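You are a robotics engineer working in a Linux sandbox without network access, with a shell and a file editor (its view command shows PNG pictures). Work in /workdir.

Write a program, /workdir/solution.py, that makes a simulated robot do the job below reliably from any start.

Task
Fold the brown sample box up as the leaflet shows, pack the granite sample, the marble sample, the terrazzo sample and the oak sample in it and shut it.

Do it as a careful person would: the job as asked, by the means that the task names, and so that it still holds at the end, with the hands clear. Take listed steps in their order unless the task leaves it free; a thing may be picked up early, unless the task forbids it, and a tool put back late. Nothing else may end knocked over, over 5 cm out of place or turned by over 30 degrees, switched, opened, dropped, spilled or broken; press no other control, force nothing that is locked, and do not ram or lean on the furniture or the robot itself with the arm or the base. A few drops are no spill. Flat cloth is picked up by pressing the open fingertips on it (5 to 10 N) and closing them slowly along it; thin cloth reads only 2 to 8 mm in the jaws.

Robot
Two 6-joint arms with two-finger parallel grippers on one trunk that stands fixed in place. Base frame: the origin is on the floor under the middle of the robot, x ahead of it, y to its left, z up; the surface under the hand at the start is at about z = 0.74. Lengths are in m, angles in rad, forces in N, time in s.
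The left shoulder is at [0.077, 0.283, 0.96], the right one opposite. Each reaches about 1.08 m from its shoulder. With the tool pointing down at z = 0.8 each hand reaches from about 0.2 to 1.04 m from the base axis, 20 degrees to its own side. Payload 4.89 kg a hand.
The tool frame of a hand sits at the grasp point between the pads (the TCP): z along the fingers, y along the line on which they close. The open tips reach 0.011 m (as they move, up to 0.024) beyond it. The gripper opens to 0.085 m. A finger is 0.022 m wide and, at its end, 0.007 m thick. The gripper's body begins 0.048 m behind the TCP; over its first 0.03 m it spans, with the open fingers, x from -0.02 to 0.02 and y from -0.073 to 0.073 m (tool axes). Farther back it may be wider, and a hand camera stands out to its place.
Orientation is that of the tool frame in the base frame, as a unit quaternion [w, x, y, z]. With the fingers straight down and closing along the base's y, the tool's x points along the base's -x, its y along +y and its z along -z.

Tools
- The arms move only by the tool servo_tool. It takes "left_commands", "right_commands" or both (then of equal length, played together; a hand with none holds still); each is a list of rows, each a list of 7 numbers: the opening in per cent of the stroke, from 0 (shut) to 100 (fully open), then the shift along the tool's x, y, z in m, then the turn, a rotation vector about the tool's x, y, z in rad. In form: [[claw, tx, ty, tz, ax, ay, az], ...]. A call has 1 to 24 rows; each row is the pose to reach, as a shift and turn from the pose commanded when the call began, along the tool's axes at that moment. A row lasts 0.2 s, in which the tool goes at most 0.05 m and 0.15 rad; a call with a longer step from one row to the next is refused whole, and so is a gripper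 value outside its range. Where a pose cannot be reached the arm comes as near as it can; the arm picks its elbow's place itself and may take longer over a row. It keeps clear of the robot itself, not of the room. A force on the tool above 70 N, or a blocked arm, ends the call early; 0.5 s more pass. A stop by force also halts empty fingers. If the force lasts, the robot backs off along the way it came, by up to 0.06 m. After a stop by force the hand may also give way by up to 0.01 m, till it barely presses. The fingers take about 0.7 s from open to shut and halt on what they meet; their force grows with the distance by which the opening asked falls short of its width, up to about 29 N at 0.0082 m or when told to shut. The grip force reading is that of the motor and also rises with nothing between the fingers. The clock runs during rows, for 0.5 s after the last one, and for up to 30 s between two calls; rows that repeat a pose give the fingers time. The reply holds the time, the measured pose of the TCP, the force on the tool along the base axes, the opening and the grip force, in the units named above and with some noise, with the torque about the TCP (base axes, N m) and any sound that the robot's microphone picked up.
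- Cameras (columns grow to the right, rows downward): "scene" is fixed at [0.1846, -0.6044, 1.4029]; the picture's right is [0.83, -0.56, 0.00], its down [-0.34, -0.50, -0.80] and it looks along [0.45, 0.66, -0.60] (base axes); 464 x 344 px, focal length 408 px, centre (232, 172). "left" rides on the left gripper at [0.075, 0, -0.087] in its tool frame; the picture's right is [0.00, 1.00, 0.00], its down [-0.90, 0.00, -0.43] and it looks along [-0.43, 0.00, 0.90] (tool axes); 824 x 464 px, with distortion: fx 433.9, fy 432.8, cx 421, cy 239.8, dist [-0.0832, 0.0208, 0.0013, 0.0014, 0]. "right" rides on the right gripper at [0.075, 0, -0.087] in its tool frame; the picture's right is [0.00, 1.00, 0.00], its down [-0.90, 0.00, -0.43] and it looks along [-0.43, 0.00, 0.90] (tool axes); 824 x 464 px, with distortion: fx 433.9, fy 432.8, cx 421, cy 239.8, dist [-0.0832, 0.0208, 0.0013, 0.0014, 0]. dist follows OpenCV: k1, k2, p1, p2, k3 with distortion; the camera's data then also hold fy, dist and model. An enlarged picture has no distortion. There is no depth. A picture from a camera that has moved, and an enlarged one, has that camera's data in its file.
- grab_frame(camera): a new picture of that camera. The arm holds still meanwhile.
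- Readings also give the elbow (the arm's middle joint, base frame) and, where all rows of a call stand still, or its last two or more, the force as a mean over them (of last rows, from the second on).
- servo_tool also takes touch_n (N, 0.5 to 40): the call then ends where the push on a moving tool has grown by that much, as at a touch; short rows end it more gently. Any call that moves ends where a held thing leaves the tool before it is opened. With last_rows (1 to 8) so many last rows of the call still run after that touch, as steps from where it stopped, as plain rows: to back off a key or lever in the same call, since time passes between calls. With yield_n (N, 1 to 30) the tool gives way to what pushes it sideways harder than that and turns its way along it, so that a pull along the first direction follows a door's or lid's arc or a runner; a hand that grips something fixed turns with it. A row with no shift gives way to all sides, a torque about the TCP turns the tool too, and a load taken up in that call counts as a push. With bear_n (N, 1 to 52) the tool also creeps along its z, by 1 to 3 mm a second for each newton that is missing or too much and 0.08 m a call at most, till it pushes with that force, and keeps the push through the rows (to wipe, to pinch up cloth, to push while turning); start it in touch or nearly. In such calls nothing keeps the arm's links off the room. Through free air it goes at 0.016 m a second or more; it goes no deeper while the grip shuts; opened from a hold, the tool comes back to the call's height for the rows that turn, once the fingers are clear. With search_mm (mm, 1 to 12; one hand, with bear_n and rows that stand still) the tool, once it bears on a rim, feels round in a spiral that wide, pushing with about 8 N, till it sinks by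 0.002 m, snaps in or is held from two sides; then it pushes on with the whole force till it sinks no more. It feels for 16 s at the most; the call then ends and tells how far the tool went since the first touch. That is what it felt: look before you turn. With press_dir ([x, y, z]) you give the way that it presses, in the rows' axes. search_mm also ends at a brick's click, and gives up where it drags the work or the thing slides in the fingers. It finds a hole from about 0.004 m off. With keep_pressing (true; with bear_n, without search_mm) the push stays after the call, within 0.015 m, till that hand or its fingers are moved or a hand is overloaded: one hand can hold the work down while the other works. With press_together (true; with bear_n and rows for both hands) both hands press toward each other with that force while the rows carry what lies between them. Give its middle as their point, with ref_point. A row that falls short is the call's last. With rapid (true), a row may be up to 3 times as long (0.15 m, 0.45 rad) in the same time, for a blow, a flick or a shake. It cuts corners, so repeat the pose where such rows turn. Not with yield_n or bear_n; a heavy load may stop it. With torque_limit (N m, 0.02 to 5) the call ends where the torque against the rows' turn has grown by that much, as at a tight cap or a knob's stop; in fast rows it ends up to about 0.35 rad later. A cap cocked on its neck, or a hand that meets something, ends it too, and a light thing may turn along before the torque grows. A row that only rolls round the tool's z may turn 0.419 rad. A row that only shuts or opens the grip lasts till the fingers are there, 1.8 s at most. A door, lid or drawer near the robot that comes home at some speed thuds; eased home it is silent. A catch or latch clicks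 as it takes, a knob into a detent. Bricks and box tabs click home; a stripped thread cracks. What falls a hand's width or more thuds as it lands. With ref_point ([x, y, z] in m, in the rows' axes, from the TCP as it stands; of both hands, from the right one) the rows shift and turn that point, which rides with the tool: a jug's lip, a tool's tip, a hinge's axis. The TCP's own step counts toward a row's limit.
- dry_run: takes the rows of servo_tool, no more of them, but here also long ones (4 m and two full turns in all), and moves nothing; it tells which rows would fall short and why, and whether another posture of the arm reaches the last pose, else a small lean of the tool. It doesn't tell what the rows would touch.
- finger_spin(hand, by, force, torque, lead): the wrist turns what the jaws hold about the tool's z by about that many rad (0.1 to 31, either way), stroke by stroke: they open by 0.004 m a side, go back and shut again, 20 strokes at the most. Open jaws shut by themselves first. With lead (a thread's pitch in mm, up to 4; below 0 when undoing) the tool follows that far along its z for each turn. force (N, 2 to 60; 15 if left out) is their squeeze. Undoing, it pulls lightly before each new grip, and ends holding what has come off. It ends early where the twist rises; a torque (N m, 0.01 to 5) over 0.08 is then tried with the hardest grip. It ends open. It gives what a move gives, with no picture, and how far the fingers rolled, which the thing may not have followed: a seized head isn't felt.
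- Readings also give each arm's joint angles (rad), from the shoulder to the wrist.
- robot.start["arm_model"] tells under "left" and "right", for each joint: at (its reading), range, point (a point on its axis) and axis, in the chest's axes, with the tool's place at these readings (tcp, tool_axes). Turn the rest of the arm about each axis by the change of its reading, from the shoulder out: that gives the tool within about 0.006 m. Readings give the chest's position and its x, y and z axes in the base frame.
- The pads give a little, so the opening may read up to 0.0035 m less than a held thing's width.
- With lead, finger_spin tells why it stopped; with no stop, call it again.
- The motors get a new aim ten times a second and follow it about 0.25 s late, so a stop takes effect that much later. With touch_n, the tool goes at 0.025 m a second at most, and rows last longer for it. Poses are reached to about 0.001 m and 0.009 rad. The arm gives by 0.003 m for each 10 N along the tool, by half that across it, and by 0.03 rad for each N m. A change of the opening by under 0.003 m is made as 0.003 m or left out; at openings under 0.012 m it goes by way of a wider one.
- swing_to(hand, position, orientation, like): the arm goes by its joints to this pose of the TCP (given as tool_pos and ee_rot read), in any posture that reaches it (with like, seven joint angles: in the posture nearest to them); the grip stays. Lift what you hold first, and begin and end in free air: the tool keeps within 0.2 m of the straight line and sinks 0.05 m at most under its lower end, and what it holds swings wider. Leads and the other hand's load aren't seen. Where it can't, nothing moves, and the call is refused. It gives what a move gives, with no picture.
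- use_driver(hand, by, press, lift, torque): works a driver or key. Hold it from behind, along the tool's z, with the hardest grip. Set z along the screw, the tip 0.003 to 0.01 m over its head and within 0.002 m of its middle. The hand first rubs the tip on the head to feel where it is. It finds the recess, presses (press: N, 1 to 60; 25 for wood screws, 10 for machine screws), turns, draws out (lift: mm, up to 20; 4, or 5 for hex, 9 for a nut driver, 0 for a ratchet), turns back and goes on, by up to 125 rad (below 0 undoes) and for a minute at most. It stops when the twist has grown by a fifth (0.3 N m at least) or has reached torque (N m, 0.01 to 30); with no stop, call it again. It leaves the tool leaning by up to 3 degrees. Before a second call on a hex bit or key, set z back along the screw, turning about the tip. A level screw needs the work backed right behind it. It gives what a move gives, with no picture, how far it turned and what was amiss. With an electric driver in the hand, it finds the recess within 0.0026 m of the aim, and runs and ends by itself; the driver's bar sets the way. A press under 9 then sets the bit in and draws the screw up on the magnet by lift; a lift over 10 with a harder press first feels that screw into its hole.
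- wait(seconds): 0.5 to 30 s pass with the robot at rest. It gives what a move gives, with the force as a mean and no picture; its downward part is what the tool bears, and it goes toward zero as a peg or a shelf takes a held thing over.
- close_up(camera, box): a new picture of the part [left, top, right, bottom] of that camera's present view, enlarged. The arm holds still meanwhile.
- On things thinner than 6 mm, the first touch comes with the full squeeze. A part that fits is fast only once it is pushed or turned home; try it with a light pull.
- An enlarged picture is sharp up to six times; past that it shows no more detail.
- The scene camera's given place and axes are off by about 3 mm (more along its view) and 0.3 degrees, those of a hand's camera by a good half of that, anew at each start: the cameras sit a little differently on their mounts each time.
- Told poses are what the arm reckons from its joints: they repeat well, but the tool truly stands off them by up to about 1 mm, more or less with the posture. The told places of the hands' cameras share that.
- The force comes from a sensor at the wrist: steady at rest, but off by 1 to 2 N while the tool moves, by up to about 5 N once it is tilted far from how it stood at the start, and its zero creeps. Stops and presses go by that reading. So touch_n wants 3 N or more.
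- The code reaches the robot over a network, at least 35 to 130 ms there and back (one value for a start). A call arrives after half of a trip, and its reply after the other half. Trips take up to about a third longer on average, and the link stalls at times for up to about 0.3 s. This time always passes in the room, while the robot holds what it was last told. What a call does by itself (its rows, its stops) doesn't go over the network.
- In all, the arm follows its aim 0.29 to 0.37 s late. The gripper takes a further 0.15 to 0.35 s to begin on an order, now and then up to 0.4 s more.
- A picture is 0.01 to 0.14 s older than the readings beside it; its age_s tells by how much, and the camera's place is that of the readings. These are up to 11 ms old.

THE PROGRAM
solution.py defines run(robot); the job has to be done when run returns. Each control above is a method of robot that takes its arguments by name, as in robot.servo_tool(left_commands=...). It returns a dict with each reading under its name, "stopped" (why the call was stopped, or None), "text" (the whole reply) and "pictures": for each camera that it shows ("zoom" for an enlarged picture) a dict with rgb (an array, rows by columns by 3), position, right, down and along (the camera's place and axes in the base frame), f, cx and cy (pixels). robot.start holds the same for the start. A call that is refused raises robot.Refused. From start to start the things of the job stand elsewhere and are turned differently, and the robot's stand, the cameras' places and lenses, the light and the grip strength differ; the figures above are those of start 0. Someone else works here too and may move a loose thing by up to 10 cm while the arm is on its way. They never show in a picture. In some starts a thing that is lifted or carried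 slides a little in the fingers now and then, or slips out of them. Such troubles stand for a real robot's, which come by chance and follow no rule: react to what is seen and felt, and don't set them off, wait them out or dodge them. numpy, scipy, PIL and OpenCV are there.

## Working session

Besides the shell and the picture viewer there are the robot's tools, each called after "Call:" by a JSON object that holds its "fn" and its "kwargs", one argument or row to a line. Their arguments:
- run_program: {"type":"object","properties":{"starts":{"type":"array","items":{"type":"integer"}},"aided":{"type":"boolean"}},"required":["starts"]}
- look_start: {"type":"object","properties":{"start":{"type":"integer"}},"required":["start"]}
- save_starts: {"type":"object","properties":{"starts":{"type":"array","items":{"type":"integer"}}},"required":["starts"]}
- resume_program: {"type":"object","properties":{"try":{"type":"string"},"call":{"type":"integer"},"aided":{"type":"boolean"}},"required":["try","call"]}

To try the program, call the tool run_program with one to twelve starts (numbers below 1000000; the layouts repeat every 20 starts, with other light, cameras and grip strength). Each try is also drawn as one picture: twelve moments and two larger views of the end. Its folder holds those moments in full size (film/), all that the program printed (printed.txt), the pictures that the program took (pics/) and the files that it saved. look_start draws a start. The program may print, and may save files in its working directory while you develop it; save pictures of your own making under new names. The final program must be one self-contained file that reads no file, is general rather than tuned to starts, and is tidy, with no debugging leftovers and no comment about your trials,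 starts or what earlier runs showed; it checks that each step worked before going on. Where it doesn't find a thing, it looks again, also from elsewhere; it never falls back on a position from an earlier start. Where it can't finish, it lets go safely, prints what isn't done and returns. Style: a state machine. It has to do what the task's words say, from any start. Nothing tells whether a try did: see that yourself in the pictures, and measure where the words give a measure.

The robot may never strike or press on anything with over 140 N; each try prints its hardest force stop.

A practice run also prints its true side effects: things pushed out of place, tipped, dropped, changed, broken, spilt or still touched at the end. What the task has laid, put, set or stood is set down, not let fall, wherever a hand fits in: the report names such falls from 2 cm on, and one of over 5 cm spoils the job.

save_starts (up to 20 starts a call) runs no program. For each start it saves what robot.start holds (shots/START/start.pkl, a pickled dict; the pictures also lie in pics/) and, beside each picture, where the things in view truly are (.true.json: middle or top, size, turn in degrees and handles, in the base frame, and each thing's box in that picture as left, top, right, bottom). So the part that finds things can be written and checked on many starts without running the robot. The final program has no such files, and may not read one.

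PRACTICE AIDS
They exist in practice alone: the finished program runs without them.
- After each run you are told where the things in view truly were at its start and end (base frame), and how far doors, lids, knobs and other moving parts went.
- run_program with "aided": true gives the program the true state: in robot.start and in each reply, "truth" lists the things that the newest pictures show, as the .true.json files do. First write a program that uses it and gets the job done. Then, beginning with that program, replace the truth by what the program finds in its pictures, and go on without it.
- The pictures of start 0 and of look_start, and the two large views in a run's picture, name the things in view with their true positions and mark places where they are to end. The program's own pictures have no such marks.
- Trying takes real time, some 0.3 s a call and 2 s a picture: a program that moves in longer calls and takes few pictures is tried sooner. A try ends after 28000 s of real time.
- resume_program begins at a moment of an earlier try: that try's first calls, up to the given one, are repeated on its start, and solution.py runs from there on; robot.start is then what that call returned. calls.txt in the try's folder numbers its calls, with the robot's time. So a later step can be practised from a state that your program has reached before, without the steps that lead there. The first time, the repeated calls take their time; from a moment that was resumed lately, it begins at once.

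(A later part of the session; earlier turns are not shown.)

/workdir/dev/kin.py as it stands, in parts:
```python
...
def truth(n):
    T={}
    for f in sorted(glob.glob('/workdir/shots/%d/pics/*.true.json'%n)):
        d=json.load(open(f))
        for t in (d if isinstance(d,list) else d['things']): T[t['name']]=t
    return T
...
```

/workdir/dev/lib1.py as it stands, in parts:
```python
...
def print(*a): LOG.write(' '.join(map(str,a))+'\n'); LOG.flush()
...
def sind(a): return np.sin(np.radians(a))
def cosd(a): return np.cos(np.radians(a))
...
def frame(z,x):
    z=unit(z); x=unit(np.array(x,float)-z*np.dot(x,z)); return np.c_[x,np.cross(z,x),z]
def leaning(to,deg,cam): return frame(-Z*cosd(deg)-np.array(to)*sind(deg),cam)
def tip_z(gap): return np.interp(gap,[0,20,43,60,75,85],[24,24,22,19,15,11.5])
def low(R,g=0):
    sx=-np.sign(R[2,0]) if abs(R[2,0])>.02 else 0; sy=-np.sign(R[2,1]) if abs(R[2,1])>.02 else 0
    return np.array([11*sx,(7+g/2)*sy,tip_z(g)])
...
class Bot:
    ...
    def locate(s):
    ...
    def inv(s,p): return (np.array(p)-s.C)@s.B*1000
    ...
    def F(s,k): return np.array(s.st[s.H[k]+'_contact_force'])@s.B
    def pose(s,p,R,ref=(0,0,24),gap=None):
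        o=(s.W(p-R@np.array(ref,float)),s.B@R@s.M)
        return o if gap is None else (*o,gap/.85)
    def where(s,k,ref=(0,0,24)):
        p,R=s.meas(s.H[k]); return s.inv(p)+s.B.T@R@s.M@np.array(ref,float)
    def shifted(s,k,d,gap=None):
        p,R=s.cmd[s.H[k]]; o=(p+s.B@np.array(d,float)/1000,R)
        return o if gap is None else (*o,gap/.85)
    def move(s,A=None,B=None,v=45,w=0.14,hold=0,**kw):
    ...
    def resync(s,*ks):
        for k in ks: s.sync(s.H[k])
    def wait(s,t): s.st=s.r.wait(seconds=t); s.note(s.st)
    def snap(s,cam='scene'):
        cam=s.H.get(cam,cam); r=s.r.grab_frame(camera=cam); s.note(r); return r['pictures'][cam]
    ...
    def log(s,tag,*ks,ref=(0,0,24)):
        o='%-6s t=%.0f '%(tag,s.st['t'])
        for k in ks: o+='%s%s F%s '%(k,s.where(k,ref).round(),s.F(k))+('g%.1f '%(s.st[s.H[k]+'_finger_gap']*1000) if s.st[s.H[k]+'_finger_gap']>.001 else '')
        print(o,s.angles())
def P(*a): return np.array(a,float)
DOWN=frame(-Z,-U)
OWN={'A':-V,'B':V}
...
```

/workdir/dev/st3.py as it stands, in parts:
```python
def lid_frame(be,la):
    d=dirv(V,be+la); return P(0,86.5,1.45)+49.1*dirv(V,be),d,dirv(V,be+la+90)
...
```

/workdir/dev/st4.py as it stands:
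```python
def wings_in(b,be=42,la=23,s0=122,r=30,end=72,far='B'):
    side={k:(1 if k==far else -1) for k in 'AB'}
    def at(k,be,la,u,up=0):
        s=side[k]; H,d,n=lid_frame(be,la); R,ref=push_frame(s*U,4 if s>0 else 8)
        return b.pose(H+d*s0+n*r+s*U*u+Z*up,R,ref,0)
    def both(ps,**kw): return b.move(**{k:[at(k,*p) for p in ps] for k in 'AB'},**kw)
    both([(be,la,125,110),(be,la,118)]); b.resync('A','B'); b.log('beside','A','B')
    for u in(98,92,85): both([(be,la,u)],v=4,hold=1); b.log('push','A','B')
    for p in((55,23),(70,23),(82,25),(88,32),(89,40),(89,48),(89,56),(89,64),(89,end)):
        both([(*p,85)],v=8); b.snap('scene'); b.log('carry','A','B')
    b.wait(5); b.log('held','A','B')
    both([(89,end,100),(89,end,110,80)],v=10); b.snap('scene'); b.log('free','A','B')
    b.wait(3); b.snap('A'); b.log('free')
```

Call:
{"fn": "resume_program", "kwargs": {
  "try": "023_start16",
  "call": 169,
  "aided": true
}}

```text
start 16: the program ran to its end; ended at 421 s after 29 calls; force stops 0; side effects: none; picture: runs/024_start16/film.png
truly, at the start (base frame, m): brown sample box middle [0.535, -0.033, 0.741], turned 4.0 degrees; granite sample middle [0.609, 0.339, 0.75], turned -3.0 degrees; brown sample box inside top [0.535, -0.032, 0.743], turned 4.0 degrees; marble sample middle [0.678, 0.249, 0.75], turned 40.0 degrees; terrazzo sample middle [0.556, -0.441, 0.75], turned -10.0 degrees; oak sample middle [0.608, -0.315, 0.75], turned 70.0 degrees; brown sample box lid middle [0.519, 0.183, 0.741], turned to 0.0 degrees (shut 90.0, open 0.0); brown sample box inner wall middle [0.547, -0.2, 0.741], turned to 0.0 degrees (shut 90.0, open 0.0); brown sample box back wall middle [0.527, 0.078, 0.741], turned to -0.0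 degrees (shut 90.0, open 0.0); brown sample box right lid wing middle [0.625, 0.194, 0.741], turned to 0.0 degrees (shut 90.0, open 0.0); brown sample box wall top middle [0.545, -0.172, 0.741], turned to -0.0 degrees (shut 90.0, open 0.0); brown sample box right back ear middle [0.643, 0.085, 0.741], turned to 0.0 degrees (shut 90.0, open 0.0); brown sample box front wall middle [0.543, -0.144, 0.741], turned to -0.0 degrees (shut 90.0, open 0.0); brown sample box left lid wing middle [0.413, 0.179, 0.741], turned to 0.0 degrees (shut 90.0, open 0.0); brown sample box right front ear middle [0.659, -0.137, 0.741], turned to -0.0 degrees (shut 90.0, open 0.0); brown sample box left back ear middle [0.411, 0.068, 0.741], turned to 0.0 degrees (shut 90.0, open 0.0)
truly, at the end (base frame, m): brown sample box middle [0.544, -0.119, 0.741], turned 7.0 degrees; granite sample middle [0.609, 0.339, 0.75], turned -3.0 degrees; brown sample box inside top [0.544, -0.117, 0.743], turned 7.0 degrees; marble sample middle [0.679, 0.25, 0.75], turned 39.0 degrees; terrazzo sample middle [0.556, -0.441, 0.75], turned -10.0 degrees; oak sample middle [0.608, -0.315, 0.75], turned 70.0 degrees; brown sample box left lid wing middle [0.436, -0.02, 0.856], turned to 62.3 degrees (shut 90.0, open 0.0); brown sample box right lid wing middle [0.626, 0.002, 0.856], turned to 62.1 degrees (shut 90.0, open 0.0); brown sample box lid flap middle [0.531, -0.008, 0.944], turned to 61.3 degrees (shut 90.0, open 0.0); brown sample box right side middle [0.635, -0.108, 0.766], turned to 89.0 degrees (shut 90.0, open 0.0); brown sample box left side middle [0.453, -0.129, 0.766], turned to 89.6 degrees (shut 90.0, open 0.0); brown sample box left back ear middle [0.47, -0.042, 0.766], turned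 to 88.1 degrees (shut 90.0, open 0.0); brown sample box lid middle [0.529, 0.008, 0.853], turned to 51.5 degrees (shut 90.0, open 0.0); brown sample box right back ear middle [0.598, -0.028, 0.766], turned to 88.0 degrees (shut 90.0, open 0.0); brown sample box back wall middle [0.532, -0.013, 0.756], turned to 37.4 degrees (shut 90.0, open 0.0); brown sample box left front ear middle [0.491, -0.209, 0.766], turned to 89.6 degrees (shut 90.0, open 0.0)
truly, parts that move: brown sample box lid turns from 90 (shut) to 0 (open) degrees: 0 at the start, 0 to 90.2 on the way, 51.5 at the end; brown sample box inner wall turns from 90 (shut) to 0 (open) degrees: 0 at the start, 0 to 92.2 on the way, 92.2 at the end; brown sample box back wall turns from 90 (shut) to 0 (open) degrees: -0 at the start, -0 to 45 on the way, 37.4 at the end; brown sample box right lid wing turns from 90 (shut) to 0 (open) degrees: 0 at the start, 0 to 96.9 on the way, 62.1 at the end; brown sample box wall top turns from 90 (shut) to 0 (open) degrees: -0 at the start, -0 to 87 on the way, 87 at the end; brown sample box right back ear turns from 90 (shut) to 0 (open) degrees: 0 at the start, 0 to 91.9 on the way, 88 at the end; brown sample box front wall turns from 90 (shut) to 0 (open) degrees: -0 at the start, -0 to 89.4 on the way, 89.4 at the end; brown sample box left lid wing turns from 90 (shut) to 0 (open) degrees: 0 at the start, 0 to 107.6 on the way, 62.3 at the end
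```

```bash
cd /workdir && sed -E 's/(Rs|Ls|Rfe|Lfe|Rbe|Lbe|F|T|I)=(8[6-9]|9[0-3]) //g' runs/024_start16/log.txt; tail -1 runs/024_start16/calls.txt
```

```text
beside t=388 A[-129.  147.  156.] F[ 0.3 -0.5  0.3] B[129. 148. 157.] F[ 0.4 -0.2  0.7]  B=42 Lid=23 Fl=61 Rw=62 Lw=62 |[0. 0.] y4
push   t=391 A[-109.  147.  156.] F[-1.3 -0.6  0. ] B[109. 147. 156.] F[1.9 0.1 0.5]  B=41 Lid=23 Fl=61 Rw=76 Lw=75 |[0. 0.] y4
push   t=392 A[-102.  147.  156.] F[-1.6 -0.1  0.5] B[103. 148. 156.] F[ 2.5 -0.7  0.2]  B=41 Lid=23 Fl=61 Rw=84 Lw=85 |[0. 0.] y4
push   t=393 A[-96. 147. 156.] F[-3.  -0.3  0.8] B[ 97. 148. 156.] F[ 3.4 -0.  -0.3]  B=40 Lid=23 Fl=61 Rw=94 Lw=95 |[0. 0.] y4
carry  t=395 A[-96. 111. 165.] F[-2.4 -0.2  0. ] B[ 96. 110. 166.] F[ 3.5 -0.2 -0.1]  B=44 Lid=23 Fl=61 Rw=94 Lw=96 |[  0. -24.] y4 tilt2
carry  t=397 A[-96.  67. 166.] F[-2.4 -0.2  0. ] B[ 96.  67. 167.] F[ 3.  -0.2  0.1]  B=45 Lid=22 Fl=61 Rw=95 Lw=96 |[ -0. -65.] y4 tilt1
carry  t=399 A[-96.  29. 156.] F[-2.3 -0.6  1.3] B[ 97.  29. 158.] F[2.8 0.7 1.9]  B=43 Lid=36 Fl=61 Rw=95 Lw=95 |[ -1. -81.] y4
carry  t=401 A[-97.   1. 140.] F[-2.   0.2  0.6] B[ 96.   2. 142.] F[1.3 0.2 4.4]  B=44 Lid=46 Fl=61 Rw=95 Lw=94 |[  0. -82.] y4
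carry  t=402 A[-97. -13. 125.] F[-2.3  0.2  1.2] B[ 95. -13. 126.] F[ 2.3 -0.6  1.6]  B=42 Lid=50 Fl=61 Rw=93 Lw=94 |[  1. -85.] y6
carry  t=404 A[-96. -22. 111.] F[-2.  -0.7  1.7] B[ 96. -22. 112.] F[3.1 0.3 2.1]  B=43 Lid=52 Fl=61 Rw=92 Lw=92 |[  1. -85.] y6
carry  t=405 A[-96. -30.  94.] F[-3.1  0.1  1.2] B[ 96. -30.  96.] F[ 2.8 -0.9  3.7]  B=34 Lid=71 Fl=61 Rw=92 Lw=92 |[  1. -85.] y6 tilt5
carry  t=407 A[-96. -35.  78.] F[-2.  -0.3  0.9] B[ 96. -36.  81.] F[ 2.1 -1.3  5. ]  B=20 Lid=88 Fl=61 Rw=93 Lw=91 |[  1. -84.] y6 tilt3
carry  t=408 A[-97. -38.  61.] F[-3.3  0.   4.2] B[ 96. -38.  62.] F[ 2.5 -0.2  2.2]  Lbe=94 B=16 Lid=90 Fl=73 Rw=97 Lw=89 |[  2. -82.] y6
held   t=414 A[-96. -38.  61.] F[-2.3 -0.3  3.4] B[ 96. -38.  61.] F[ 2.5 -0.5  1.7]  Lbe=95 B=16 Lid=90 Fl=74 Rw=97 Lw=90 |[  2. -82.] y6
free   t=417 A[-121.  -38.  140.] F[-0.1 -0.5 -0.3] B[120. -38. 141.] F[ 0.6 -0.6 -0.2]  B=37 Lid=52 Fl=61 Rw=62 Lw=62 |[  0. -83.] y7
free   t=421  B=37 Lid=52 Fl=61 Rw=62 Lw=62 |[  0. -83.] y7
198 420.7 s grab_frame
```

```bash
cd /workdir && python3 - <<'EOF'
import sys; sys.path.insert(0,'/workdir/dev')
from kin import truth
T=truth(16)
for k in ('granite sample','oak sample','brown sample box inside','brown sample box'): print(T.get(k))
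print([k for k in T])
EOF
cat > dev/st5.py <<'EOF'
SLOTS=((P(0,33,0),U,48),(P(0,-33,0),U,48),(P(53,0,0),V,60),(P(-53,0,0),V,60))
def grip_frame(y,near):
    x=np.cross(y,-Z); return frame(-Z,x if x@near>0 else -x)
def pack(b):
    names=['granite','terrazzo','marble','oak']
    for name,(slot,ax,w) in zip(names,SLOTS):
        t=b.last[name+' sample']; c=b.inv(t['centre']); k='B' if c[1]>0 else 'A'; th=np.radians(t['yaw'])
        dirs=[P(np.cos(th),np.sin(th),0)@b.B,P(-np.sin(th),np.cos(th),0)@b.B]
        y=dirs[0] if abs(t['size'][0]*1000-w)<3 else dirs[1]
        R=grip_frame(y,-U); c[2]=3; ref=P(0,0,tip_z(w))
        b.move(**{k:[b.shifted(k,Z*(250-b.where(k)[2])),b.pose(c+Z*247,R,ref,85),b.pose(c+Z*40,R,ref,w+20),b.pose(c,R,ref)]},hold=1); b.resync(k); b.wait(.5); f0=b.F(k)
        b.move(**{k:[b.pose(c,R,ref,0)]},hold=3); b.move(**{k:[b.pose(c+Z*70,R,ref)]},v=25); b.wait(.5); print(name,'weight',b.F(k)-f0); b.log('lift',k)
        R2=grip_frame(ax,-U-.5*V); side=P(c[0],np.clip(c[1],-100,60),73)
        if k=='B': b.move(B=[b.pose(P(170,c[1],73),R,ref),b.pose(P(170,33,73),R2,ref)],v=30)
        b.move(**{k:[b.pose(slot+Z*73,R2,ref),b.pose(slot+Z*12,R2,ref)]},v=30); b.move(**{k:[b.pose(slot+Z*5.5,R2,ref)]},v=3,hold=1); b.log('set',k)
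        b.move(**{k:[b.pose(slot+Z*5.5,R2,ref,w+8)]},hold=2); b.move(**{k:[b.pose(slot+Z*250,R2,ref),b.pose(OWN[k]*280+Z*250,DOWN)]}); b.log('free',k)
EOF
cat > dev/e7.py <<'EOF'
def run(robot):
    b=Bot(robot); b.snap('scene'); b.locate()
    b.move(A=[b.shifted('A',Z*100),b.pose(P(0,-280,250),DOWN)],B=[b.pose(P(60,300,330),DOWN)]); b.snap('scene'); b.snap('A'); b.snap('B')
    pack(b); b.snap('scene')
EOF
cat dev/lib1.py dev/st1.py dev/st2.py dev/st3.py dev/st4.py dev/st5.py dev/e7.py > solution.py
```

```text
{'name': 'granite sample', 'centre': [0.609, 0.339, 0.75], 'size': [0.048, 0.06, 0.02], 'yaw': -3.0, 'tilt': 0, 'foot_top_z': [0.74, 0.76], 'box': [159, 116, 185, 140]}
{'name': 'oak sample', 'centre': [0.608, -0.315, 0.75], 'size': [0.048, 0.06, 0.02], 'yaw': 70.0, 'tilt': 0, 'foot_top_z': [0.74, 0.76]}
{'name': 'brown sample box inside', 'top': [0.535, -0.032, 0.743], 'size': [0.156, 0.136], 'yaw': 4.0}
{'name': 'brown sample box', 'centre': [0.535, -0.033, 0.741], 'size': [0.183, 0.173, 0.003], 'yaw': 4.0, 'tilt': 0, 'foot_top_z': [0.74, 0.743], 'box': [189, 186, 294, 276]}
['brown sample box', 'granite sample', 'brown sample box inside', 'marble sample', 'terrazzo sample', 'oak sample', 'brown sample box lid', 'brown sample box inner wall', 'brown sample box back wall', 'brown sample box right lid wing', 'brown sample box wall top', 'brown sample box right back ear', 'brown sample box front wall', 'brown sample box left lid wing', 'brown sample box right front ear', 'brown sample box left back ear']
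```

Call:
{"fn": "resume_program", "kwargs": {
  "try": "023_start16",
  "call": 169,
  "aided": true
}}

```text
start 16: the program ran to its end; ended at 477 s after 44 calls; force stops 3, the hardest at 78 N; side effects: none; picture: runs/025_start16/film.png
truly, at the start (base frame, m): brown sample box middle [0.535, -0.033, 0.741], turned 4.0 degrees; granite sample middle [0.609, 0.339, 0.75], turned -3.0 degrees; brown sample box inside top [0.535, -0.032, 0.743], turned 4.0 degrees; marble sample middle [0.678, 0.249, 0.75], turned 40.0 degrees; terrazzo sample middle [0.556, -0.441, 0.75], turned -10.0 degrees; oak sample middle [0.608, -0.315, 0.75], turned 70.0 degrees; brown sample box lid middle [0.519, 0.183, 0.741], turned to 0.0 degrees (shut 90.0, open 0.0); brown sample box inner wall middle [0.547, -0.2, 0.741], turned to 0.0 degrees (shut 90.0, open 0.0); brown sample box back wall middle [0.527, 0.078, 0.741], turned to -0.0 degrees (shut 90.0, open 0.0); brown sample box right lid wing middle [0.625, 0.194, 0.741], turned to 0.0 degrees (shut 90.0, open 0.0); brown sample box wall top middle [0.545, -0.172, 0.741], turned to -0.0 degrees (shut 90.0, open 0.0); brown sample box right back ear middle [0.643, 0.085, 0.741], turned to 0.0 degrees (shut 90.0, open 0.0); brown sample box front wall middle [0.543, -0.144, 0.741], turned to -0.0 degrees (shut 90.0, open 0.0); brown sample box left lid wing middle [0.413, 0.179, 0.741], turned to 0.0 degrees (shut 90.0, open 0.0); brown sample box right front ear middle [0.659, -0.137, 0.741], turned to -0.0 degrees (shut 90.0, open 0.0); brown sample box left back ear middle [0.411, 0.068, 0.741], turned to 0.0 degrees (shut 90.0, open 0.0)
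truly, at the end (base frame, m): brown sample box middle [0.408, -0.07, 0.741], turned 12.0 degrees; granite sample middle [0.404, -0.035, 0.753], turned 13.0 degrees; brown sample box inside top [0.408, -0.068, 0.743], turned 12.0 degrees; marble sample middle [0.591, -0.032, 0.75], turned 5.0 degrees; terrazzo sample middle [0.418, -0.098, 0.753], turned 13.0 degrees; oak sample middle [0.453, -0.041, 0.763], turned -170.0 degrees; brown sample box right side middle [0.498, -0.051, 0.766], turned to 88.9 degrees (shut 90.0, open 0.0); brown sample box right lid wing middle [0.472, 0.099, 0.854], turned to 62.0 degrees (shut 90.0, open 0.0); brown sample box right back ear middle [0.455, 0.026, 0.766], turned to 88.0 degrees (shut 90.0, open 0.0); brown sample box right front ear middle [0.487, -0.139, 0.767], turned to 89.6 degrees (shut 90.0, open 0.0); brown sample box wall top middle [0.425, -0.152, 0.791], turned to 86.8 degrees (shut 90.0, open 0.0); brown sample box lid middle [0.375, 0.092, 0.843], turned to 21.2 degrees (shut 90.0, open 0.0); brown sample box inner wall middle [0.424, -0.148, 0.767], turned to 92.4 degrees (shut 90.0, open 0.0); brown sample box front wall middle [0.426, -0.155, 0.766], turned to 89.4 degrees (shut 90.0, open 0.0); brown sample box back wall middle [0.387, 0.034, 0.757], turned to 39.1 degrees (shut 90.0, open 0.0); brown sample box lid flap middle [0.369, 0.121, 0.931], turned to 61.0 degrees (shut 90.0, open 0.0)
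truly, parts that move: brown sample box lid turns from 90 (shut) to 0 (open) degrees: 0 at the start, 0 to 33.7 on the way, 21.2 at the end; brown sample box inner wall turns from 90 (shut) to 0 (open) degrees: 0 at the start, 0 to 92.4 on the way, 92.4 at the end; brown sample box back wall turns from 90 (shut) to 0 (open) degrees: -0 at the start, -0 to 72 on the way, 39.1 at the end; brown sample box right lid wing turns from 90 (shut) to 0 (open) degrees: 0 at the start, 0 to 71.6 on the way, 62 at the end; brown sample box wall top turns from 90 (shut) to 0 (open) degrees: -0 at the start, -0 to 87 on the way, 86.8 at the end; brown sample box right back ear turns from 90 (shut) to 0 (open) degrees: 0 at the start, 0 to 88.2 on the way, 88 at the end; brown sample box front wall turns from 90 (shut) to 0 (open) degrees: -0 at the start, -0 to 89.4 on the way, 89.4 at the end; brown sample box left lid wing turns from 90 (shut) to 0 (open) degrees: 0 at the start, 0 to 62.2 on the way, 62.2 at the end
```

```bash
cd /workdir && cat > lg <<'EOF'
#!/bin/bash
d=$(ls -d /workdir/runs/* | grep "${1:-.}" | tail -1); echo $d
sed -E 's/(Rs|Ls|Rfe|Lfe|Rbe|Lbe|F|T|I)=(8[6-9]|9[0-3]) //g' $d/log.txt; tail -1 $d/calls.txt
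EOF
chmod +x lg; ./lg
```

```text
/workdir/runs/025_start16
granite weight [ 0.5 -0.2 -1.8]
lift   t=398 B[ 97. 369.  70.] F[ 0.5  0.1 -1.7] g48.0  B=42 Lid=23 Fl=61 Rw=62 Lw=62 |[0. 0.] y4
set    t=406 B[ 2. 33.  8.] F[-2.5  1.2 10.9] g48.0  B=45 Lid=24 |[-3. -3.] y4
free   t=412 B[  1. 280. 250.] F[0.3 0.2 0. ] g56.3  B=45 Lid=23 Fl=61 Rw=62 Lw=62 |[-3. -3.] y4
terrazzo weight [ 0.2  0.2 -1.9]
lift   t=422 A[ -10. -405.   70.] F[-0.3  0.2 -1. ] g48.0  B=45 Lid=23 Fl=61 Rw=62 Lw=62 |[-3. -3.] y4
set    t=429 A[  1. -33.   3.] F[-0.7 -0.2 -0.1] g48.0  B=45 Fl=61 |[-3. -3.] y4
free   t=435 A[  -0. -279.  251.] F[-0.6  0.2  0.9] g56.3  B=45 Lid=23 Fl=61 Rw=62 Lw=62 |[-3. -3.] y4
marble weight [ 0.3  0.6 -2. ]
lift   t=444 B[161. 276.  68.] F[ 0.4  0.3 -1.5] g60.1  B=45 Lid=23 Fl=61 Rw=62 Lw=62 |[-3. -3.] y4
set    t=451 B[54.  0.  2.] F[ 0.2  0.4 -0.3] g60.1  B=40 Lid=21 Rw=62 |[-137.  -28.] y13
free   t=456 B[ -1. 281. 250.] F[-0.2  0.   0.8] g68.4  B=40 Lid=21 Fl=61 Rw=62 Lw=62 |[-137.  -28.] y13
oak weight [ 0.2 -0.2 -0.5]
lift   t=467 A[  50. -283.   67.] F[-0.  -0.3  0.2] g60.1  Lid=21 Fl=61 Rw=62 Lw=62 |[-137.  -28.] y13
   ! ['stopped in row 14 (right hand): the force on the tool passed its limit at 78 N (the readings are from after the stop); the commanded pose is now the measured one']
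   ! ['stopped in row 13 (right hand): the force on the tool passed its limit at 72 N (the readings are from after the stop); the commanded pose is now the measured one']
set    t=474 A[-44.   2.  45.] F[-3.2 -0.2  5.4] g60.1  B=39 Lid=21 Rw=62 |[-132.  -25.] y12
   ! ['stopped in row 4 (right hand): the force on the tool passed its limit at 70 N (the readings are from after the stop); the commanded pose is now the measured one']
   ! ['stopped in row 3 (right hand): the held thing left the tool; the commanded pose is now the measured one']
free   t=477 A[-49.   1. 132.] F[-0.2 -0.1  0.4] g68.9  B=39 Lid=21 Fl=61 Rw=62 |[-132.  -25.] y12
213 477.3 s grab_frame
```

```bash
cd /workdir && python3 - <<'EOF'
s=open('dev/st5.py').read()
s=s.replace("""        if k=='B': b.move(B=[b.pose(P(170,c[1],73),R,ref),b.pose(P(170,33,73),R2,ref)],v=30)
""","""        if k=='B': b.move(B=[b.pose(c+Z*250,R,ref),b.pose(slot*(1,0,0)+Z*250,R2,ref)])
""").replace("grip_frame(ax,-U-.5*V)","grip_frame(ax,-U-.5*V)")
open('dev/st5.py','w').write(s)
s=open('dev/st4.py').read()
s=s.replace("((55,23),(70,23),(82,25),(88,32),(89,40),(89,48),(89,56),(89,64),(89,end))","((55,27),(68,31),(80,36),(88,42),(89,49),(89,56),(89,64),(89,end))")
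open('dev/st4.py','w').write(s)
EOF
cat > dev/e7.py <<'EOF'
def run(robot):
    b=Bot(robot); b.snap('scene'); b.locate()
    b.move(A=[b.shifted('A',Z*100),b.pose(P(0,-280,250),DOWN)],B=[b.pose(P(60,300,330),DOWN)]); b.snap('scene'); b.snap('A'); b.snap('B')
    pack(b); b.snap('scene'); b.locate(); print('closing')
    wings_in(b)
EOF
cat dev/lib1.py dev/st1.py dev/st2.py dev/st3.py dev/st4.py dev/st5.py dev/e7.py > solution.py
```

```text
(no output)
```

Call:
{"fn": "resume_program", "kwargs": {
  "try": "023_start16",
  "call": 169,
  "aided": true
}}

```text
start 16: the program ran to its end; ended at 511 s after 69 calls; force stops 0; side effects: none; picture: runs/026_start16/film.png
truly, at the start (base frame, m): brown sample box middle [0.535, -0.033, 0.741], turned 4.0 degrees; granite sample middle [0.609, 0.339, 0.75], turned -3.0 degrees; brown sample box inside top [0.535, -0.032, 0.743], turned 4.0 degrees; marble sample middle [0.678, 0.249, 0.75], turned 40.0 degrees; terrazzo sample middle [0.556, -0.441, 0.75], turned -10.0 degrees; oak sample middle [0.608, -0.315, 0.75], turned 70.0 degrees; brown sample box lid middle [0.519, 0.183, 0.741], turned to 0.0 degrees (shut 90.0, open 0.0); brown sample box inner wall middle [0.547, -0.2, 0.741], turned to 0.0 degrees (shut 90.0, open 0.0); brown sample box back wall middle [0.527, 0.078, 0.741], turned to -0.0 degrees (shut 90.0, open 0.0); brown sample box right lid wing middle [0.625, 0.194, 0.741], turned to 0.0 degrees (shut 90.0, open 0.0); brown sample box wall top middle [0.545, -0.172, 0.741], turned to -0.0 degrees (shut 90.0, open 0.0); brown sample box right back ear middle [0.643, 0.085, 0.741], turned to 0.0 degrees (shut 90.0, open 0.0); brown sample box front wall middle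 [0.543, -0.144, 0.741], turned to -0.0 degrees (shut 90.0, open 0.0); brown sample box left lid wing middle [0.413, 0.179, 0.741], turned to 0.0 degrees (shut 90.0, open 0.0); brown sample box right front ear middle [0.659, -0.137, 0.741], turned to -0.0 degrees (shut 90.0, open 0.0); brown sample box left back ear middle [0.411, 0.068, 0.741], turned to 0.0 degrees (shut 90.0, open 0.0)
truly, at the end (base frame, m): brown sample box middle [0.539, -0.036, 0.741], turned 4.0 degrees; granite sample middle [0.537, -0.003, 0.753], turned 3.0 degrees; brown sample box inside top [0.539, -0.034, 0.743], turned 4.0 degrees; marble sample middle [0.592, -0.033, 0.753], turned 3.0 degrees; terrazzo sample middle [0.54, -0.068, 0.753], turned 3.0 degrees; oak sample middle [0.488, -0.038, 0.753], turned 3.0 degrees; brown sample box left side middle [0.448, -0.042, 0.766], turned to 89.9 degrees (shut 90.0, open 0.0); brown sample box right side middle [0.631, -0.03, 0.766], turned to 89.0 degrees (shut 90.0, open 0.0); brown sample box right front ear middle [0.607, -0.115, 0.767], turned to 89.6 degrees (shut 90.0, open 0.0); brown sample box wall top middle [0.544, -0.119, 0.791], turned to 86.9 degrees (shut 90.0, open 0.0); brown sample box inner wall middle [0.544, -0.115, 0.767], turned to 92.2 degrees (shut 90.0, open 0.0); brown sample box front wall middle [0.545, -0.122, 0.766], turned to 89.4 degrees (shut 90.0, open 0.0); brown sample box right back ear middle [0.598, 0.053, 0.766], turned to 87.9 degrees (shut 90.0, open 0.0); brown sample box left back ear middle [0.469, 0.044, 0.766], turned to 88.1 degrees (shut 90.0, open 0.0); brown sample box right lid wing middle [0.624, 0.125, 0.853], turned to 62.0 degrees (shut 90.0, open 0.0); brown sample box left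 lid wing middle [0.433, 0.112, 0.853], turned to 62.3 degrees (shut 90.0, open 0.0)
truly, parts that move: brown sample box lid turns from 90 (shut) to 0 (open) degrees: 0 at the start, 0 to 23.1 on the way, 21.1 at the end; brown sample box inner wall turns from 90 (shut) to 0 (open) degrees: 0 at the start, 0 to 92.2 on the way, 92.2 at the end; brown sample box back wall turns from 90 (shut) to 0 (open) degrees: -0 at the start, -0 to 42.1 on the way, 38.1 at the end; brown sample box right lid wing turns from 90 (shut) to 0 (open) degrees: 0 at the start, 0 to 62 on the way, 62 at the end; brown sample box wall top turns from 90 (shut) to 0 (open) degrees: -0 at the start, -0 to 87 on the way, 86.9 at the end; brown sample box right back ear turns from 90 (shut) to 0 (open) degrees: 0 at the start, 0 to 87.9 on the way, 87.9 at the end; brown sample box front wall turns from 90 (shut) to 0 (open) degrees: -0 at the start, -0 to 89.4 on the way, 89.4 at the end; brown sample box left lid wing turns from 90 (shut) to 0 (open) degrees: 0 at the start, 0 to 77 on the way, 62.3 at the end
```

```bash
cd /workdir && ./lg; grep -n "" runs/026_start16/calls.txt | tail -32 | tr '\n' ';'
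```

```text
/workdir/runs/026_start16
granite weight [ 0.5 -0.4 -1.8]
lift   t=398 B[ 97. 370.  70.] F[ 0.5 -0.1 -1.6] g48.0  B=42 Lid=23 Fl=61 Rw=62 Lw=62 |[0. 0.] y4
set    t=406 B[ 0. 33.  7.] F[-1.9  2.3 11.8] g48.0  B=41 Lid=23 |[0. 0.] y4
free   t=412 B[ -0. 280. 249.] F[-0.1  0.6  0.4] g56.3  B=41 Lid=23 Fl=61 Rw=62 Lw=62 |[0. 0.] y4
terrazzo weight [ 0.1  0.6 -1.7]
lift   t=422 A[ -10. -405.   70.] F[-0.3  0.3 -1.1] g48.0  B=41 Lid=23 Fl=61 Rw=62 Lw=62 |[0. 0.] y4
set    t=428 A[ -0. -33.   3.] F[-0.9  0.2  2.9] g48.0  B=41 Fl=61 |[0. 0.] y4
free   t=435 A[  -1. -279.  250.] F[-0.4  0.   0.6] g56.3  B=41 Lid=23 Fl=61 Rw=62 Lw=62 |[0. 0.] y4
marble weight [ 0.2 -0.1 -2.5]
lift   t=444 B[160. 275.  68.] F[ 0.3  0.1 -1.6] g60.5  B=41 Lid=23 Fl=61 Rw=62 Lw=62 |[0. 0.] y4
set    t=451 B[53. -1.  3.] F[-2.2  1.9  6.9] g60.1  B=39 Rw=62 |[0. 0.] y4
free   t=457 B[ -2. 279. 250.] F[-0.1  0.6  0.1] g68.4  B=39 Lid=21 Fl=61 Rw=62 Lw=62 |[0. 0.] y4
oak weight [-0.1  0.1 -0.6]
lift   t=466 A[  50. -284.   68.] F[-0.3 -0.2  0.1] g60.1  B=39 Lid=21 Fl=61 Rw=62 Lw=62 |[0. 0.] y4
set    t=472 A[-52.   0.   1.] F[-0.5 -0.5  2.3] g60.1  B=39 Fl=61 |[0. 0.] y4
free   t=477 A[  -1. -281.  250.] F[-0.4  0.1  0.7] g68.9  B=39 Lid=21 Fl=61 Rw=62 Lw=62 |[0. 0.] y4
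closing
beside t=480 A[-128.  147.  157.] F[ 0.1 -0.   0.8] B[129. 148. 157.] F[ 1.  -0.5  0.7]  B=39 Lid=21 Fl=61 Rw=62 Lw=62 |[0. 0.] y4
push   t=482 A[-108.  148.  156.] F[-1.1 -0.1  1. ] B[108. 147. 157.] F[ 0.5 -0.4 -0.3]  B=38 Lid=21 Fl=61 Rw=62 Lw=70 |[0. 0.] y4
push   t=483 A[-103.  148.  156.] F[-1.2 -0.4  0.6] B[102. 147. 156.] F[0.4 0.4 0.4]  B=38 Lid=21 Fl=61 Rw=62 Lw=77 |[0. 0.] y4
push   t=485 A[-95. 148. 156.] F[-0.2 -0.5  0.6] B[ 95. 147. 157.] F[ 0.5 -0.2  0.4]  B=38 Lid=21 Fl=61 Rw=62 Lw=62 |[ 1. -0.] y4
carry  t=487 A[-95. 102. 165.] F[-0.4  0.   0.4] B[ 96. 101. 166.] F[0.3 0.1 0.2]  B=38 Lid=21 Fl=61 Rw=62 Lw=62 |[ 1. -0.] y4
carry  t=489 A[-95.  57. 161.] F[-0.1  0.2  0.7] B[ 96.  56. 162.] F[ 0.3  0.2 -0.1]  B=38 Lid=21 Fl=61 Rw=62 Lw=62 |[ 1. -0.] y4
carry  t=491 A[-95.  15. 144.] F[ 0.2 -0.5  0.3] B[ 96.  14. 146.] F[0.  0.  0.6]  Lid=21 Rw=62 |[ 1. -0.] y4
carry  t=493 A[-95. -13. 122.] F[-0.2 -0.1  0.3] B[ 96. -14. 124.] F[ 0.1 -0.5  0.5]  Rw=62 Lw=62 |[ 1. -0.] y4
carry  t=494 A[-95. -23. 107.] F[-0.2 -0.2  0.6] B[ 96. -24. 109.] F[ 0.1 -0.3  0.6]  Rw=62 Lw=62 |[ 1. -0.] y4
carry  t=496 A[-95. -29.  93.] F[-0.1 -0.6  0.8] B[ 97. -30.  95.] F[ 0.2 -0.   0.7]  Rw=62 Lw=62 |[ 1. -0.] y4
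carry  t=497 A[-95. -34.  76.] F[-0.1 -0.2  0.4] B[ 96. -36.  78.] F[ 0.1 -0.4  0.2]  Rw=62 Lw=62 |[ 1. -0.] y4
carry  t=498 A[-95. -37.  59.] F[-0.  -0.4  0.7] B[ 96. -38.  62.] F[ 0.5 -0.2  0.7]  B=38 Rw=62 |[ 1. -0.] y4
held   t=504 A[-95. -37.  60.] F[ 0.1 -0.2  0.6] B[ 96. -38.  62.] F[ 0.3 -0.3  0.6]  B=38 Rw=62 |[ 1. -0.] y4
free   t=507 A[-120.  -38.  139.] F[ 0.1 -0.5  0.1] B[122. -38. 141.] F[-0.2 -0.3 -0.4]  Rw=62 Lw=62 |[ 1. -0.] y4
free   t=511  Rw=62 Lw=62 |[ 1. -0.] y4
238 510.9 s grab_frame
207:207 465.4 s servo_tool;208:208 466.5 s wait;209:209 470.1 s servo_tool;210:210 471.6 s servo_tool;211:211 473.3 s servo_tool;212:212 476.7 s servo_tool;213:213 476.8 s grab_frame;214:214 480.1 s servo_tool;215:215 482.1 s servo_tool;216:216 483.4 s servo_tool;217:217 484.8 s servo_tool;218:218 486.7 s servo_tool;219:219 486.9 s grab_frame;220:220 488.8 s servo_tool;221:221 488.9 s grab_frame;222:222 490.9 s servo_tool;223:223 491.0 s grab_frame;224:224 492.7 s servo_tool;225:225 492.9 s grab_frame;226:226 494.2 s servo_tool;227:227 494.3 s grab_frame;228:228 495.5 s servo_tool;229:229 495.6 s grab_frame;230:230 497.0 s servo_tool;231:231 497.1 s grab_frame;232:232 498.4 s servo_tool;233:233 498.5 s grab_frame;234:234 504.1 s wait;235:235 507.1 s servo_tool;236:236 507.2 s grab_frame;237:237 510.8 s wait;238:238 510.9 s grab_frame;
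```

```bash
cd /workdir && cat > dev/e7.py <<'EOF'
def run(robot):
    b=Bot(robot); b.snap('scene'); b.locate()
    wings_in(b,38.5,21,r=28)
EOF
cat dev/lib1.py dev/st1.py dev/st2.py dev/st3.py dev/st4.py dev/st5.py dev/e7.py > solution.py
```

```text
(no output)
```

Call:
{"fn": "resume_program", "kwargs": {
  "try": "026_start16",
  "call": 213,
  "aided": true
}}

```text
start 16: the program ran to its end; ended at 514 s after 26 calls; force stops 0; side effects: none; picture: runs/027_start16/film.png
truly, at the start (base frame, m): brown sample box middle [0.535, -0.033, 0.741], turned 4.0 degrees; granite sample middle [0.609, 0.339, 0.75], turned -3.0 degrees; brown sample box inside top [0.535, -0.032, 0.743], turned 4.0 degrees; marble sample middle [0.678, 0.249, 0.75], turned 40.0 degrees; terrazzo sample middle [0.556, -0.441, 0.75], turned -10.0 degrees; oak sample middle [0.608, -0.315, 0.75], turned 70.0 degrees; brown sample box lid middle [0.519, 0.183, 0.741], turned to 0.0 degrees (shut 90.0, open 0.0); brown sample box inner wall middle [0.547, -0.2, 0.741], turned to 0.0 degrees (shut 90.0, open 0.0); brown sample box back wall middle [0.527, 0.078, 0.741], turned to -0.0 degrees (shut 90.0, open 0.0); brown sample box right lid wing middle [0.625, 0.194, 0.741], turned to 0.0 degrees (shut 90.0, open 0.0); brown sample box wall top middle [0.545, -0.172, 0.741], turned to -0.0 degrees (shut 90.0, open 0.0); brown sample box right back ear middle [0.643, 0.085, 0.741], turned to 0.0 degrees (shut 90.0, open 0.0); brown sample box front wall middle [0.543, -0.144, 0.741], turned to -0.0 degrees (shut 90.0, open 0.0); brown sample box left lid wing middle [0.413, 0.179, 0.741], turned to 0.0 degrees (shut 90.0, open 0.0); brown sample box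 right front ear middle [0.659, -0.137, 0.741], turned to -0.0 degrees (shut 90.0, open 0.0); brown sample box left back ear middle [0.411, 0.068, 0.741], turned to 0.0 degrees (shut 90.0, open 0.0)
truly, at the end (base frame, m): brown sample box middle [0.536, -0.03, 0.741], turned 6.0 degrees; granite sample middle [0.533, 0.003, 0.753], turned 5.0 degrees; brown sample box inside top [0.536, -0.028, 0.743], turned 6.0 degrees; marble sample middle [0.589, -0.026, 0.753], turned 5.0 degrees; terrazzo sample middle [0.539, -0.063, 0.753], turned 5.0 degrees; oak sample middle [0.486, -0.036, 0.753], turned 5.0 degrees; brown sample box left lid wing middle [0.446, -0.022, 0.83], turned to 87.4 degrees (shut 90.0, open 0.0); brown sample box right lid wing middle [0.621, -0.002, 0.83], turned to 89.3 degrees (shut 90.0, open 0.0); brown sample box lid flap middle [0.541, -0.078, 0.887], turned to 60.9 degrees (shut 90.0, open 0.0); brown sample box left side middle [0.445, -0.04, 0.766], turned to 89.8 degrees (shut 90.0, open 0.0); brown sample box right side middle [0.626, -0.019, 0.766], turned to 91.3 degrees (shut 90.0, open 0.0); brown sample box lid middle [0.532, 0.003, 0.842], turned to 59.8 degrees (shut 90.0, open 0.0); brown sample box left front ear middle [0.483, -0.119, 0.766], turned to 89.6 degrees (shut 90.0, open 0.0); brown sample box right front ear middle [0.606, -0.106, 0.765], turned to 89.6 degrees (shut 90.0, open 0.0); brown sample box wall top middle [0.545, -0.113, 0.791], turned to 86.9 degrees (shut 90.0, open 0.0); brown sample box inner wall middle [0.545, -0.109, 0.767], turned to 92.3 degrees (shut 90.0, open 0.0)
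truly, parts that move: brown sample box lid turns from 90 (shut) to 0 (open) degrees: 0 at the start, 0 to 59.8 on the way, 59.8 at the end; brown sample box inner wall turns from 90 (shut) to 0 (open) degrees: 0 at the start, 0 to 92.3 on the way, 92.3 at the end; brown sample box back wall turns from 90 (shut) to 0 (open) degrees: -0 at the start, -0 to 65.4 on the way, 65.4 at the end; brown sample box right lid wing turns from 90 (shut) to 0 (open) degrees: 0 at the start, 0 to 95 on the way, 89.3 at the end; brown sample box wall top turns from 90 (shut) to 0 (open) degrees: -0 at the start, -0 to 87 on the way, 86.9 at the end; brown sample box right back ear turns from 90 (shut) to 0 (open) degrees: 0 at the start, 0 to 90.1 on the way, 90.1 at the end; brown sample box front wall turns from 90 (shut) to 0 (open) degrees: -0 at the start, -0 to 89.4 on the way, 89.4 at the end; brown sample box left lid wing turns from 90 (shut) to 0 (open) degrees: 0 at the start, 0 to 96.7 on the way, 87.4 at the end
```

```bash
cd /workdir && ./lg; grep -n "" runs/027_start16/calls.txt | tail -12 | tr '\n' ';'
```

```text
/workdir/runs/027_start16
beside t=482 A[-129.  163.  148.] F[-0.3 -0.4  0.7] B[128. 163. 151.] F[ 0.3 -0.1  0.6]  B=39 Lid=21 Fl=61 Rw=62 Lw=62 |[0. 0.] y4
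push   t=484 A[-109.  163.  150.] F[-1.6 -0.8  0.4] B[110. 163. 150.] F[ 1.9 -0.2  0.4]  B=38 Lid=21 Fl=61 Rw=75 Lw=75 |[0. 0.] y4
push   t=486 A[-103.  163.  150.] F[-2.3  0.3  0.7] B[104. 163. 150.] F[ 1.9 -0.6  0.2]  B=37 Lid=21 Fl=61 Rw=82 Lw=84 |[0. 0.] y4
push   t=487 A[-96. 163. 150.] F[-3.7 -0.5  0.5] B[ 97. 163. 150.] F[ 4.2 -0.2  0.3]  B=37 Lid=21 Fl=61 Rw=94 Lw=95 |[0. 0.] y4
carry  t=489 A[-96. 104. 165.] F[-2.9  0.3 -0.3] B[ 97. 103. 165.] F[ 3.  -0.1  0.8]  B=53 Lid=27 Fl=61 Rw=95 Lw=96 |[0. 0.] y4
carry  t=491 A[-95.  58. 161.] F[-2.7 -0.4  0. ] B[ 97.  58. 162.] F[3.8 0.5 1.2]  B=65 Lid=32 Fl=61 Rw=95 Lw=97 |[0. 0.] y4
carry  t=493 A[-95.  17. 145.] F[-2.9  0.2  0.3] B[ 97.  16. 146.] F[2.2 0.4 0.9]  Lid=38 Fl=61 Rw=94 Lw=97 |[0. 0.] y4
carry  t=495 A[-95. -12. 124.] F[-1.9 -0.1 -0.1] B[ 97. -12. 126.] F[ 1.4 -1.3  4.1]  Lid=50 Fl=61 Rw=94 Lw=96 |[0. 0.] y4
carry  t=497 A[-95. -21. 109.] F[-2.2 -0.3  1.4] B[ 97. -22. 111.] F[ 4.1 -0.8  2.7]  Lid=58 Fl=61 Rw=92 Lw=95 |[0. 0.] y5
carry  t=498 A[-95. -29.  96.] F[-5.8 -1.3  3.7] B[ 98. -28.  98.] F[ 7.7 -0.7  4.6]  Lid=58 Fl=61 Rw=90 Lw=93 |[-1.  0.] y5
carry  t=499 A[-96. -34.  80.] F[-7.1 -1.4  4.1] B[ 98. -35.  84.] F[ 7.8 -5.3  8.9]  Lid=59 Fl=61 Rw=94 Lw=90 |[-1.  1.] y5
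carry  t=501 A[-95. -37.  62.] F[-5.4 -0.5  3.2] B[ 98. -38.  65.] F[ 7.2 -4.   6.3]  Lid=60 Fl=61 Rw=93 Lw=91 |[-2.  5.] y6
held   t=507 A[-96. -37.  61.] F[-4.8 -0.9  0.7] B[ 98. -38.  64.] F[ 6.9 -2.9  4.3]  Fl=61 Rw=93 Lw=92 |[-2.  6.] y6
free   t=510 A[-120.  -37.  141.] F[ 0.3 -0.4  0.6] B[121. -37. 142.] F[ 0.2 -0.5  0.4]  Lid=60 Fl=61 Rw=89 Lw=87 |[-2.  6.] y6
free   t=513  Lid=60 Fl=61 Rw=89 Lw=87 |[-2.  6.] y6
239 513.5 s grab_frame
228:228 496.8 s grab_frame;229:229 498.0 s servo_tool;230:230 498.1 s grab_frame;231:231 499.4 s servo_tool;232:232 499.6 s grab_frame;233:233 500.9 s servo_tool;234:234 501.0 s grab_frame;235:235 506.7 s wait;236:236 509.6 s servo_tool;237:237 509.7 s grab_frame;238:238 513.4 s wait;239:239 513.5 s grab_frame;
```

```bash
cd /workdir && cat > dev/e7.py <<'EOF'
def run(robot):
    b=Bot(robot); b.snap('scene'); b.locate()
    b.move(A=[b.shifted('A',Z*100),b.pose(P(-150,-250,150),DOWN)],B=[b.shifted('B',Z*100)])
    R=leaning(V,15,V); ref=P(-11,0,24)
    def back(be,la,s,off=0): H,d,n=lid_frame(be,la); return b.pose(H+d*s-n*(1.45+off),R,ref)
    b.move(B=[back(65,60,45,150),back(65,60,45,8)]); b.resync('B')
    for p in((66,60),(72,58),(78,56),(84,55),(89,55),(89,62),(89,68),(89,73)):
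        b.move(B=[back(*p,45)],v=5,hold=1); b.snap('scene'); b.log('push','B')
    b.wait(6); b.log('held','B')
    b.move(B=[back(89,73,45,30),back(89,73,45,100)],v=10); b.snap('scene'); b.log('free','B')
EOF
cat dev/lib1.py dev/st1.py dev/st2.py dev/st3.py dev/st4.py dev/st5.py dev/e7.py > solution.py
```

```text
(no output)
```

Call:
{"fn": "resume_program", "kwargs": {
  "try": "027_start16",
  "call": 239,
  "aided": true
}}

```text
start 16: the program ran to its end; ended at 542 s after 22 calls; force stops 0; side effects: none; picture: runs/028_start16/film.png
truly, at the start (base frame, m): brown sample box middle [0.535, -0.033, 0.741], turned 4.0 degrees; granite sample middle [0.609, 0.339, 0.75], turned -3.0 degrees; brown sample box inside top [0.535, -0.032, 0.743], turned 4.0 degrees; marble sample middle [0.678, 0.249, 0.75], turned 40.0 degrees; terrazzo sample middle [0.556, -0.441, 0.75], turned -10.0 degrees; oak sample middle [0.608, -0.315, 0.75], turned 70.0 degrees; brown sample box lid middle [0.519, 0.183, 0.741], turned to 0.0 degrees (shut 90.0, open 0.0); brown sample box inner wall middle [0.547, -0.2, 0.741], turned to 0.0 degrees (shut 90.0, open 0.0); brown sample box back wall middle [0.527, 0.078, 0.741], turned to -0.0 degrees (shut 90.0, open 0.0); brown sample box right lid wing middle [0.625, 0.194, 0.741], turned to 0.0 degrees (shut 90.0, open 0.0); brown sample box wall top middle [0.545, -0.172, 0.741], turned to -0.0 degrees (shut 90.0, open 0.0); brown sample box right back ear middle [0.643, 0.085, 0.741], turned to 0.0 degrees (shut 90.0, open 0.0); brown sample box front wall middle [0.543, -0.144, 0.741], turned to -0.0 degrees (shut 90.0, open 0.0); brown sample box left lid wing middle [0.413, 0.179, 0.741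], turned to 0.0 degrees (shut 90.0, open 0.0); brown sample box right front ear middle [0.659, -0.137, 0.741], turned to -0.0 degrees (shut 90.0, open 0.0); brown sample box left back ear middle [0.411, 0.068, 0.741], turned to 0.0 degrees (shut 90.0, open 0.0)
truly, at the end (base frame, m): brown sample box middle [0.536, -0.03, 0.741], turned 6.0 degrees; granite sample middle [0.533, 0.003, 0.753], turned 5.0 degrees; brown sample box inside top [0.536, -0.028, 0.743], turned 6.0 degrees; marble sample middle [0.589, -0.026, 0.753], turned 5.0 degrees; terrazzo sample middle [0.539, -0.063, 0.753], turned 5.0 degrees; oak sample middle [0.486, -0.036, 0.753], turned 5.0 degrees; brown sample box lid middle [0.535, -0.019, 0.821], turned to 67.9 degrees (shut 90.0, open 0.0); brown sample box back wall middle [0.526, 0.056, 0.766], turned to 90.5 degrees (shut 90.0, open 0.0); brown sample box left back ear middle [0.463, 0.046, 0.766], turned to 90.0 degrees (shut 90.0, open 0.0); brown sample box left lid wing middle [0.448, -0.039, 0.804], turned to 87.1 degrees (shut 90.0, open 0.0); brown sample box lid flap middle [0.545, -0.11, 0.838], turned to 60.9 degrees (shut 90.0, open 0.0); brown sample box right side middle [0.627, -0.019, 0.766], turned to 89.0 degrees (shut 90.0, open 0.0); brown sample box left side middle [0.445, -0.04, 0.766], turned to 89.0 degrees (shut 90.0, open 0.0); brown sample box wall top middle [0.545, -0.113, 0.791], turned to 86.9 degrees (shut 90.0, open 0.0); brown sample box inner wall middle [0.545, -0.109, 0.767], turned to 92.3 degrees (shut 90.0, open 0.0); brown sample box front wall middle [0.546, -0.116, 0.766], turned to 89.4 degrees (shut 90.0, open 0.0)
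truly, parts that move: brown sample box lid turns from 90 (shut) to 0 (open) degrees: 0 at the start, 0 to 67.9 on the way, 67.9 at the end; brown sample box inner wall turns from 90 (shut) to 0 (open) degrees: 0 at the start, 0 to 92.3 on the way, 92.3 at the end; brown sample box back wall turns from 90 (shut) to 0 (open) degrees: -0 at the start, -0 to 90.5 on the way, 90.5 at the end; brown sample box right lid wing turns from 90 (shut) to 0 (open) degrees: 0 at the start, 0 to 95 on the way, 89.3 at the end; brown sample box wall top turns from 90 (shut) to 0 (open) degrees: -0 at the start, -0 to 86.9 on the way, 86.9 at the end; brown sample box right back ear turns from 90 (shut) to 0 (open) degrees: 0 at the start, 0 to 90.1 on the way, 90.1 at the end; brown sample box front wall turns from 90 (shut) to 0 (open) degrees: -0 at the start, -0 to 89.4 on the way, 89.4 at the end; brown sample box left lid wing turns from 90 (shut) to 0 (open) degrees: 0 at the start, 0 to 96.7 on the way, 87.1 at the end
```

```bash
cd /workdir && ./lg
```

```text
/workdir/runs/028_start16
push   t=522 B[ 0. 91. 81.] F[0.7 0.4 0.3]  B=80 Lid=60 Fl=61 Lw=87 |[0. 0.] y6
push   t=523 B[ 1. 84. 81.] F[0.4 0.4 1.4]  B=80 Lid=60 Fl=61 Lw=87 |[0. 0.] y6
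push   t=524 B[ 1. 76. 80.] F[0.1 0.3 1. ]  B=80 Lid=60 Fl=61 Lw=87 |[0. 0.] y6
push   t=526 B[ 0. 69. 79.] F[-0.3  0.9  1.3]  B=80 Lid=60 Fl=61 Lw=87 |[0. 0.] y6
push   t=528 B[ 0. 63. 77.] F[0.3 1.7 3.4]  B=86 Lid=58 Fl=61 Lw=87 |[0. 0.] y6
push   t=529 B[ 1. 59. 73.] F[-0.4  1.2  5.3]  B=89 Lid=60 Fl=61 Lw=87 |[0. 0.] y6
push   t=530 B[ 1. 57. 69.] F[-0.7  0.3  5.7]  B=90 Lid=62 Fl=61 Lw=87 |[0. 0.] y6
push   t=531 B[ 1. 55. 66.] F[-0.9  0.3  6.5]  B=90 Lid=67 Fl=61 Lw=87 |[0. 0.] y6
held   t=538 B[ 1. 55. 65.] F[-0.4 -0.5  5.3]  B=90 Lid=68 Fl=61 Lw=87 |[0. 0.] y6
free   t=541 B[  0.  86. 159.] F[ 0.6 -0.4  0.9]  B=90 Lid=68 Fl=61 Lw=87 |[0. 0.] y6
261 541.4 s grab_frame
```

```bash
cd /workdir && cat >> dev/st4.py <<'EOF'
def tuck(b,la=68):
    Rb=leaning(V,25,V); ref=P(-11,0,24); Ra=leaning(-V,40,-V)
    def on_flap(la,t,r=22,off=0):
        H,d,n=lid_frame(90,la); w=d*cosd(t)+n*sind(t); m=d*sind(t)-n*cosd(t)
        return b.pose(H+d*163.1+w*r+m*(1.45+off),Ra,ref,0)
    b.move(B=[b.pose(P(0,110,120),Rb,ref,0),b.pose(P(0,100,38),Rb,ref)],A=[on_flap(la,61,off=60),on_flap(la,61,off=10)]); b.resync('A','B')
    b.move(B=[b.pose(P(0,88,38),Rb,ref)],v=4); b.log('stop','A','B',ref=ref)
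    for p in((la,61),(la,75),(la,90),(la,104),(72,104),(76,104),(79,103)):
        b.move(A=[on_flap(*p,off=-2*(p[1]>70))],v=4,hold=1); b.snap('scene'); b.log('tuck','A','B',ref=ref)
    b.move(A=[b.shifted('A',-V*20),b.shifted('A',-V*40+Z*60)],v=10); b.snap('scene'); b.log('free','A','B',ref=ref)
    b.move(B=[b.shifted('B',V*15),b.shifted('B',V*30+Z*100)],v=15)
    R=leaning(-V,10,-V); ref=low(R)
    b.move(A=[b.pose(P(0,-60,120),R,ref),b.pose(P(0,-60,90),R,ref)]); b.resync('A')
    for z in(80,70,62,56,52,48,45):
        b.move(A=[b.pose(P(0,-60,z),R,ref)],v=4,hold=1); b.snap('scene'); b.log('shut','A',ref=ref)
    b.wait(5); b.move(A=[b.pose(P(0,-60,60),R,ref),b.pose(P(0,-200,200),R,ref)],v=20); b.snap('scene'); b.log('free'); b.wait(15); b.snap('scene'); b.log('free')
EOF
cat > dev/e7.py <<'EOF'
def run(robot):
    b=Bot(robot); b.snap('scene'); b.locate()
    tuck(b)
EOF
cat dev/lib1.py dev/st1.py dev/st2.py dev/st3.py dev/st4.py dev/st5.py dev/e7.py > solution.py
```

```text
(no output)
```

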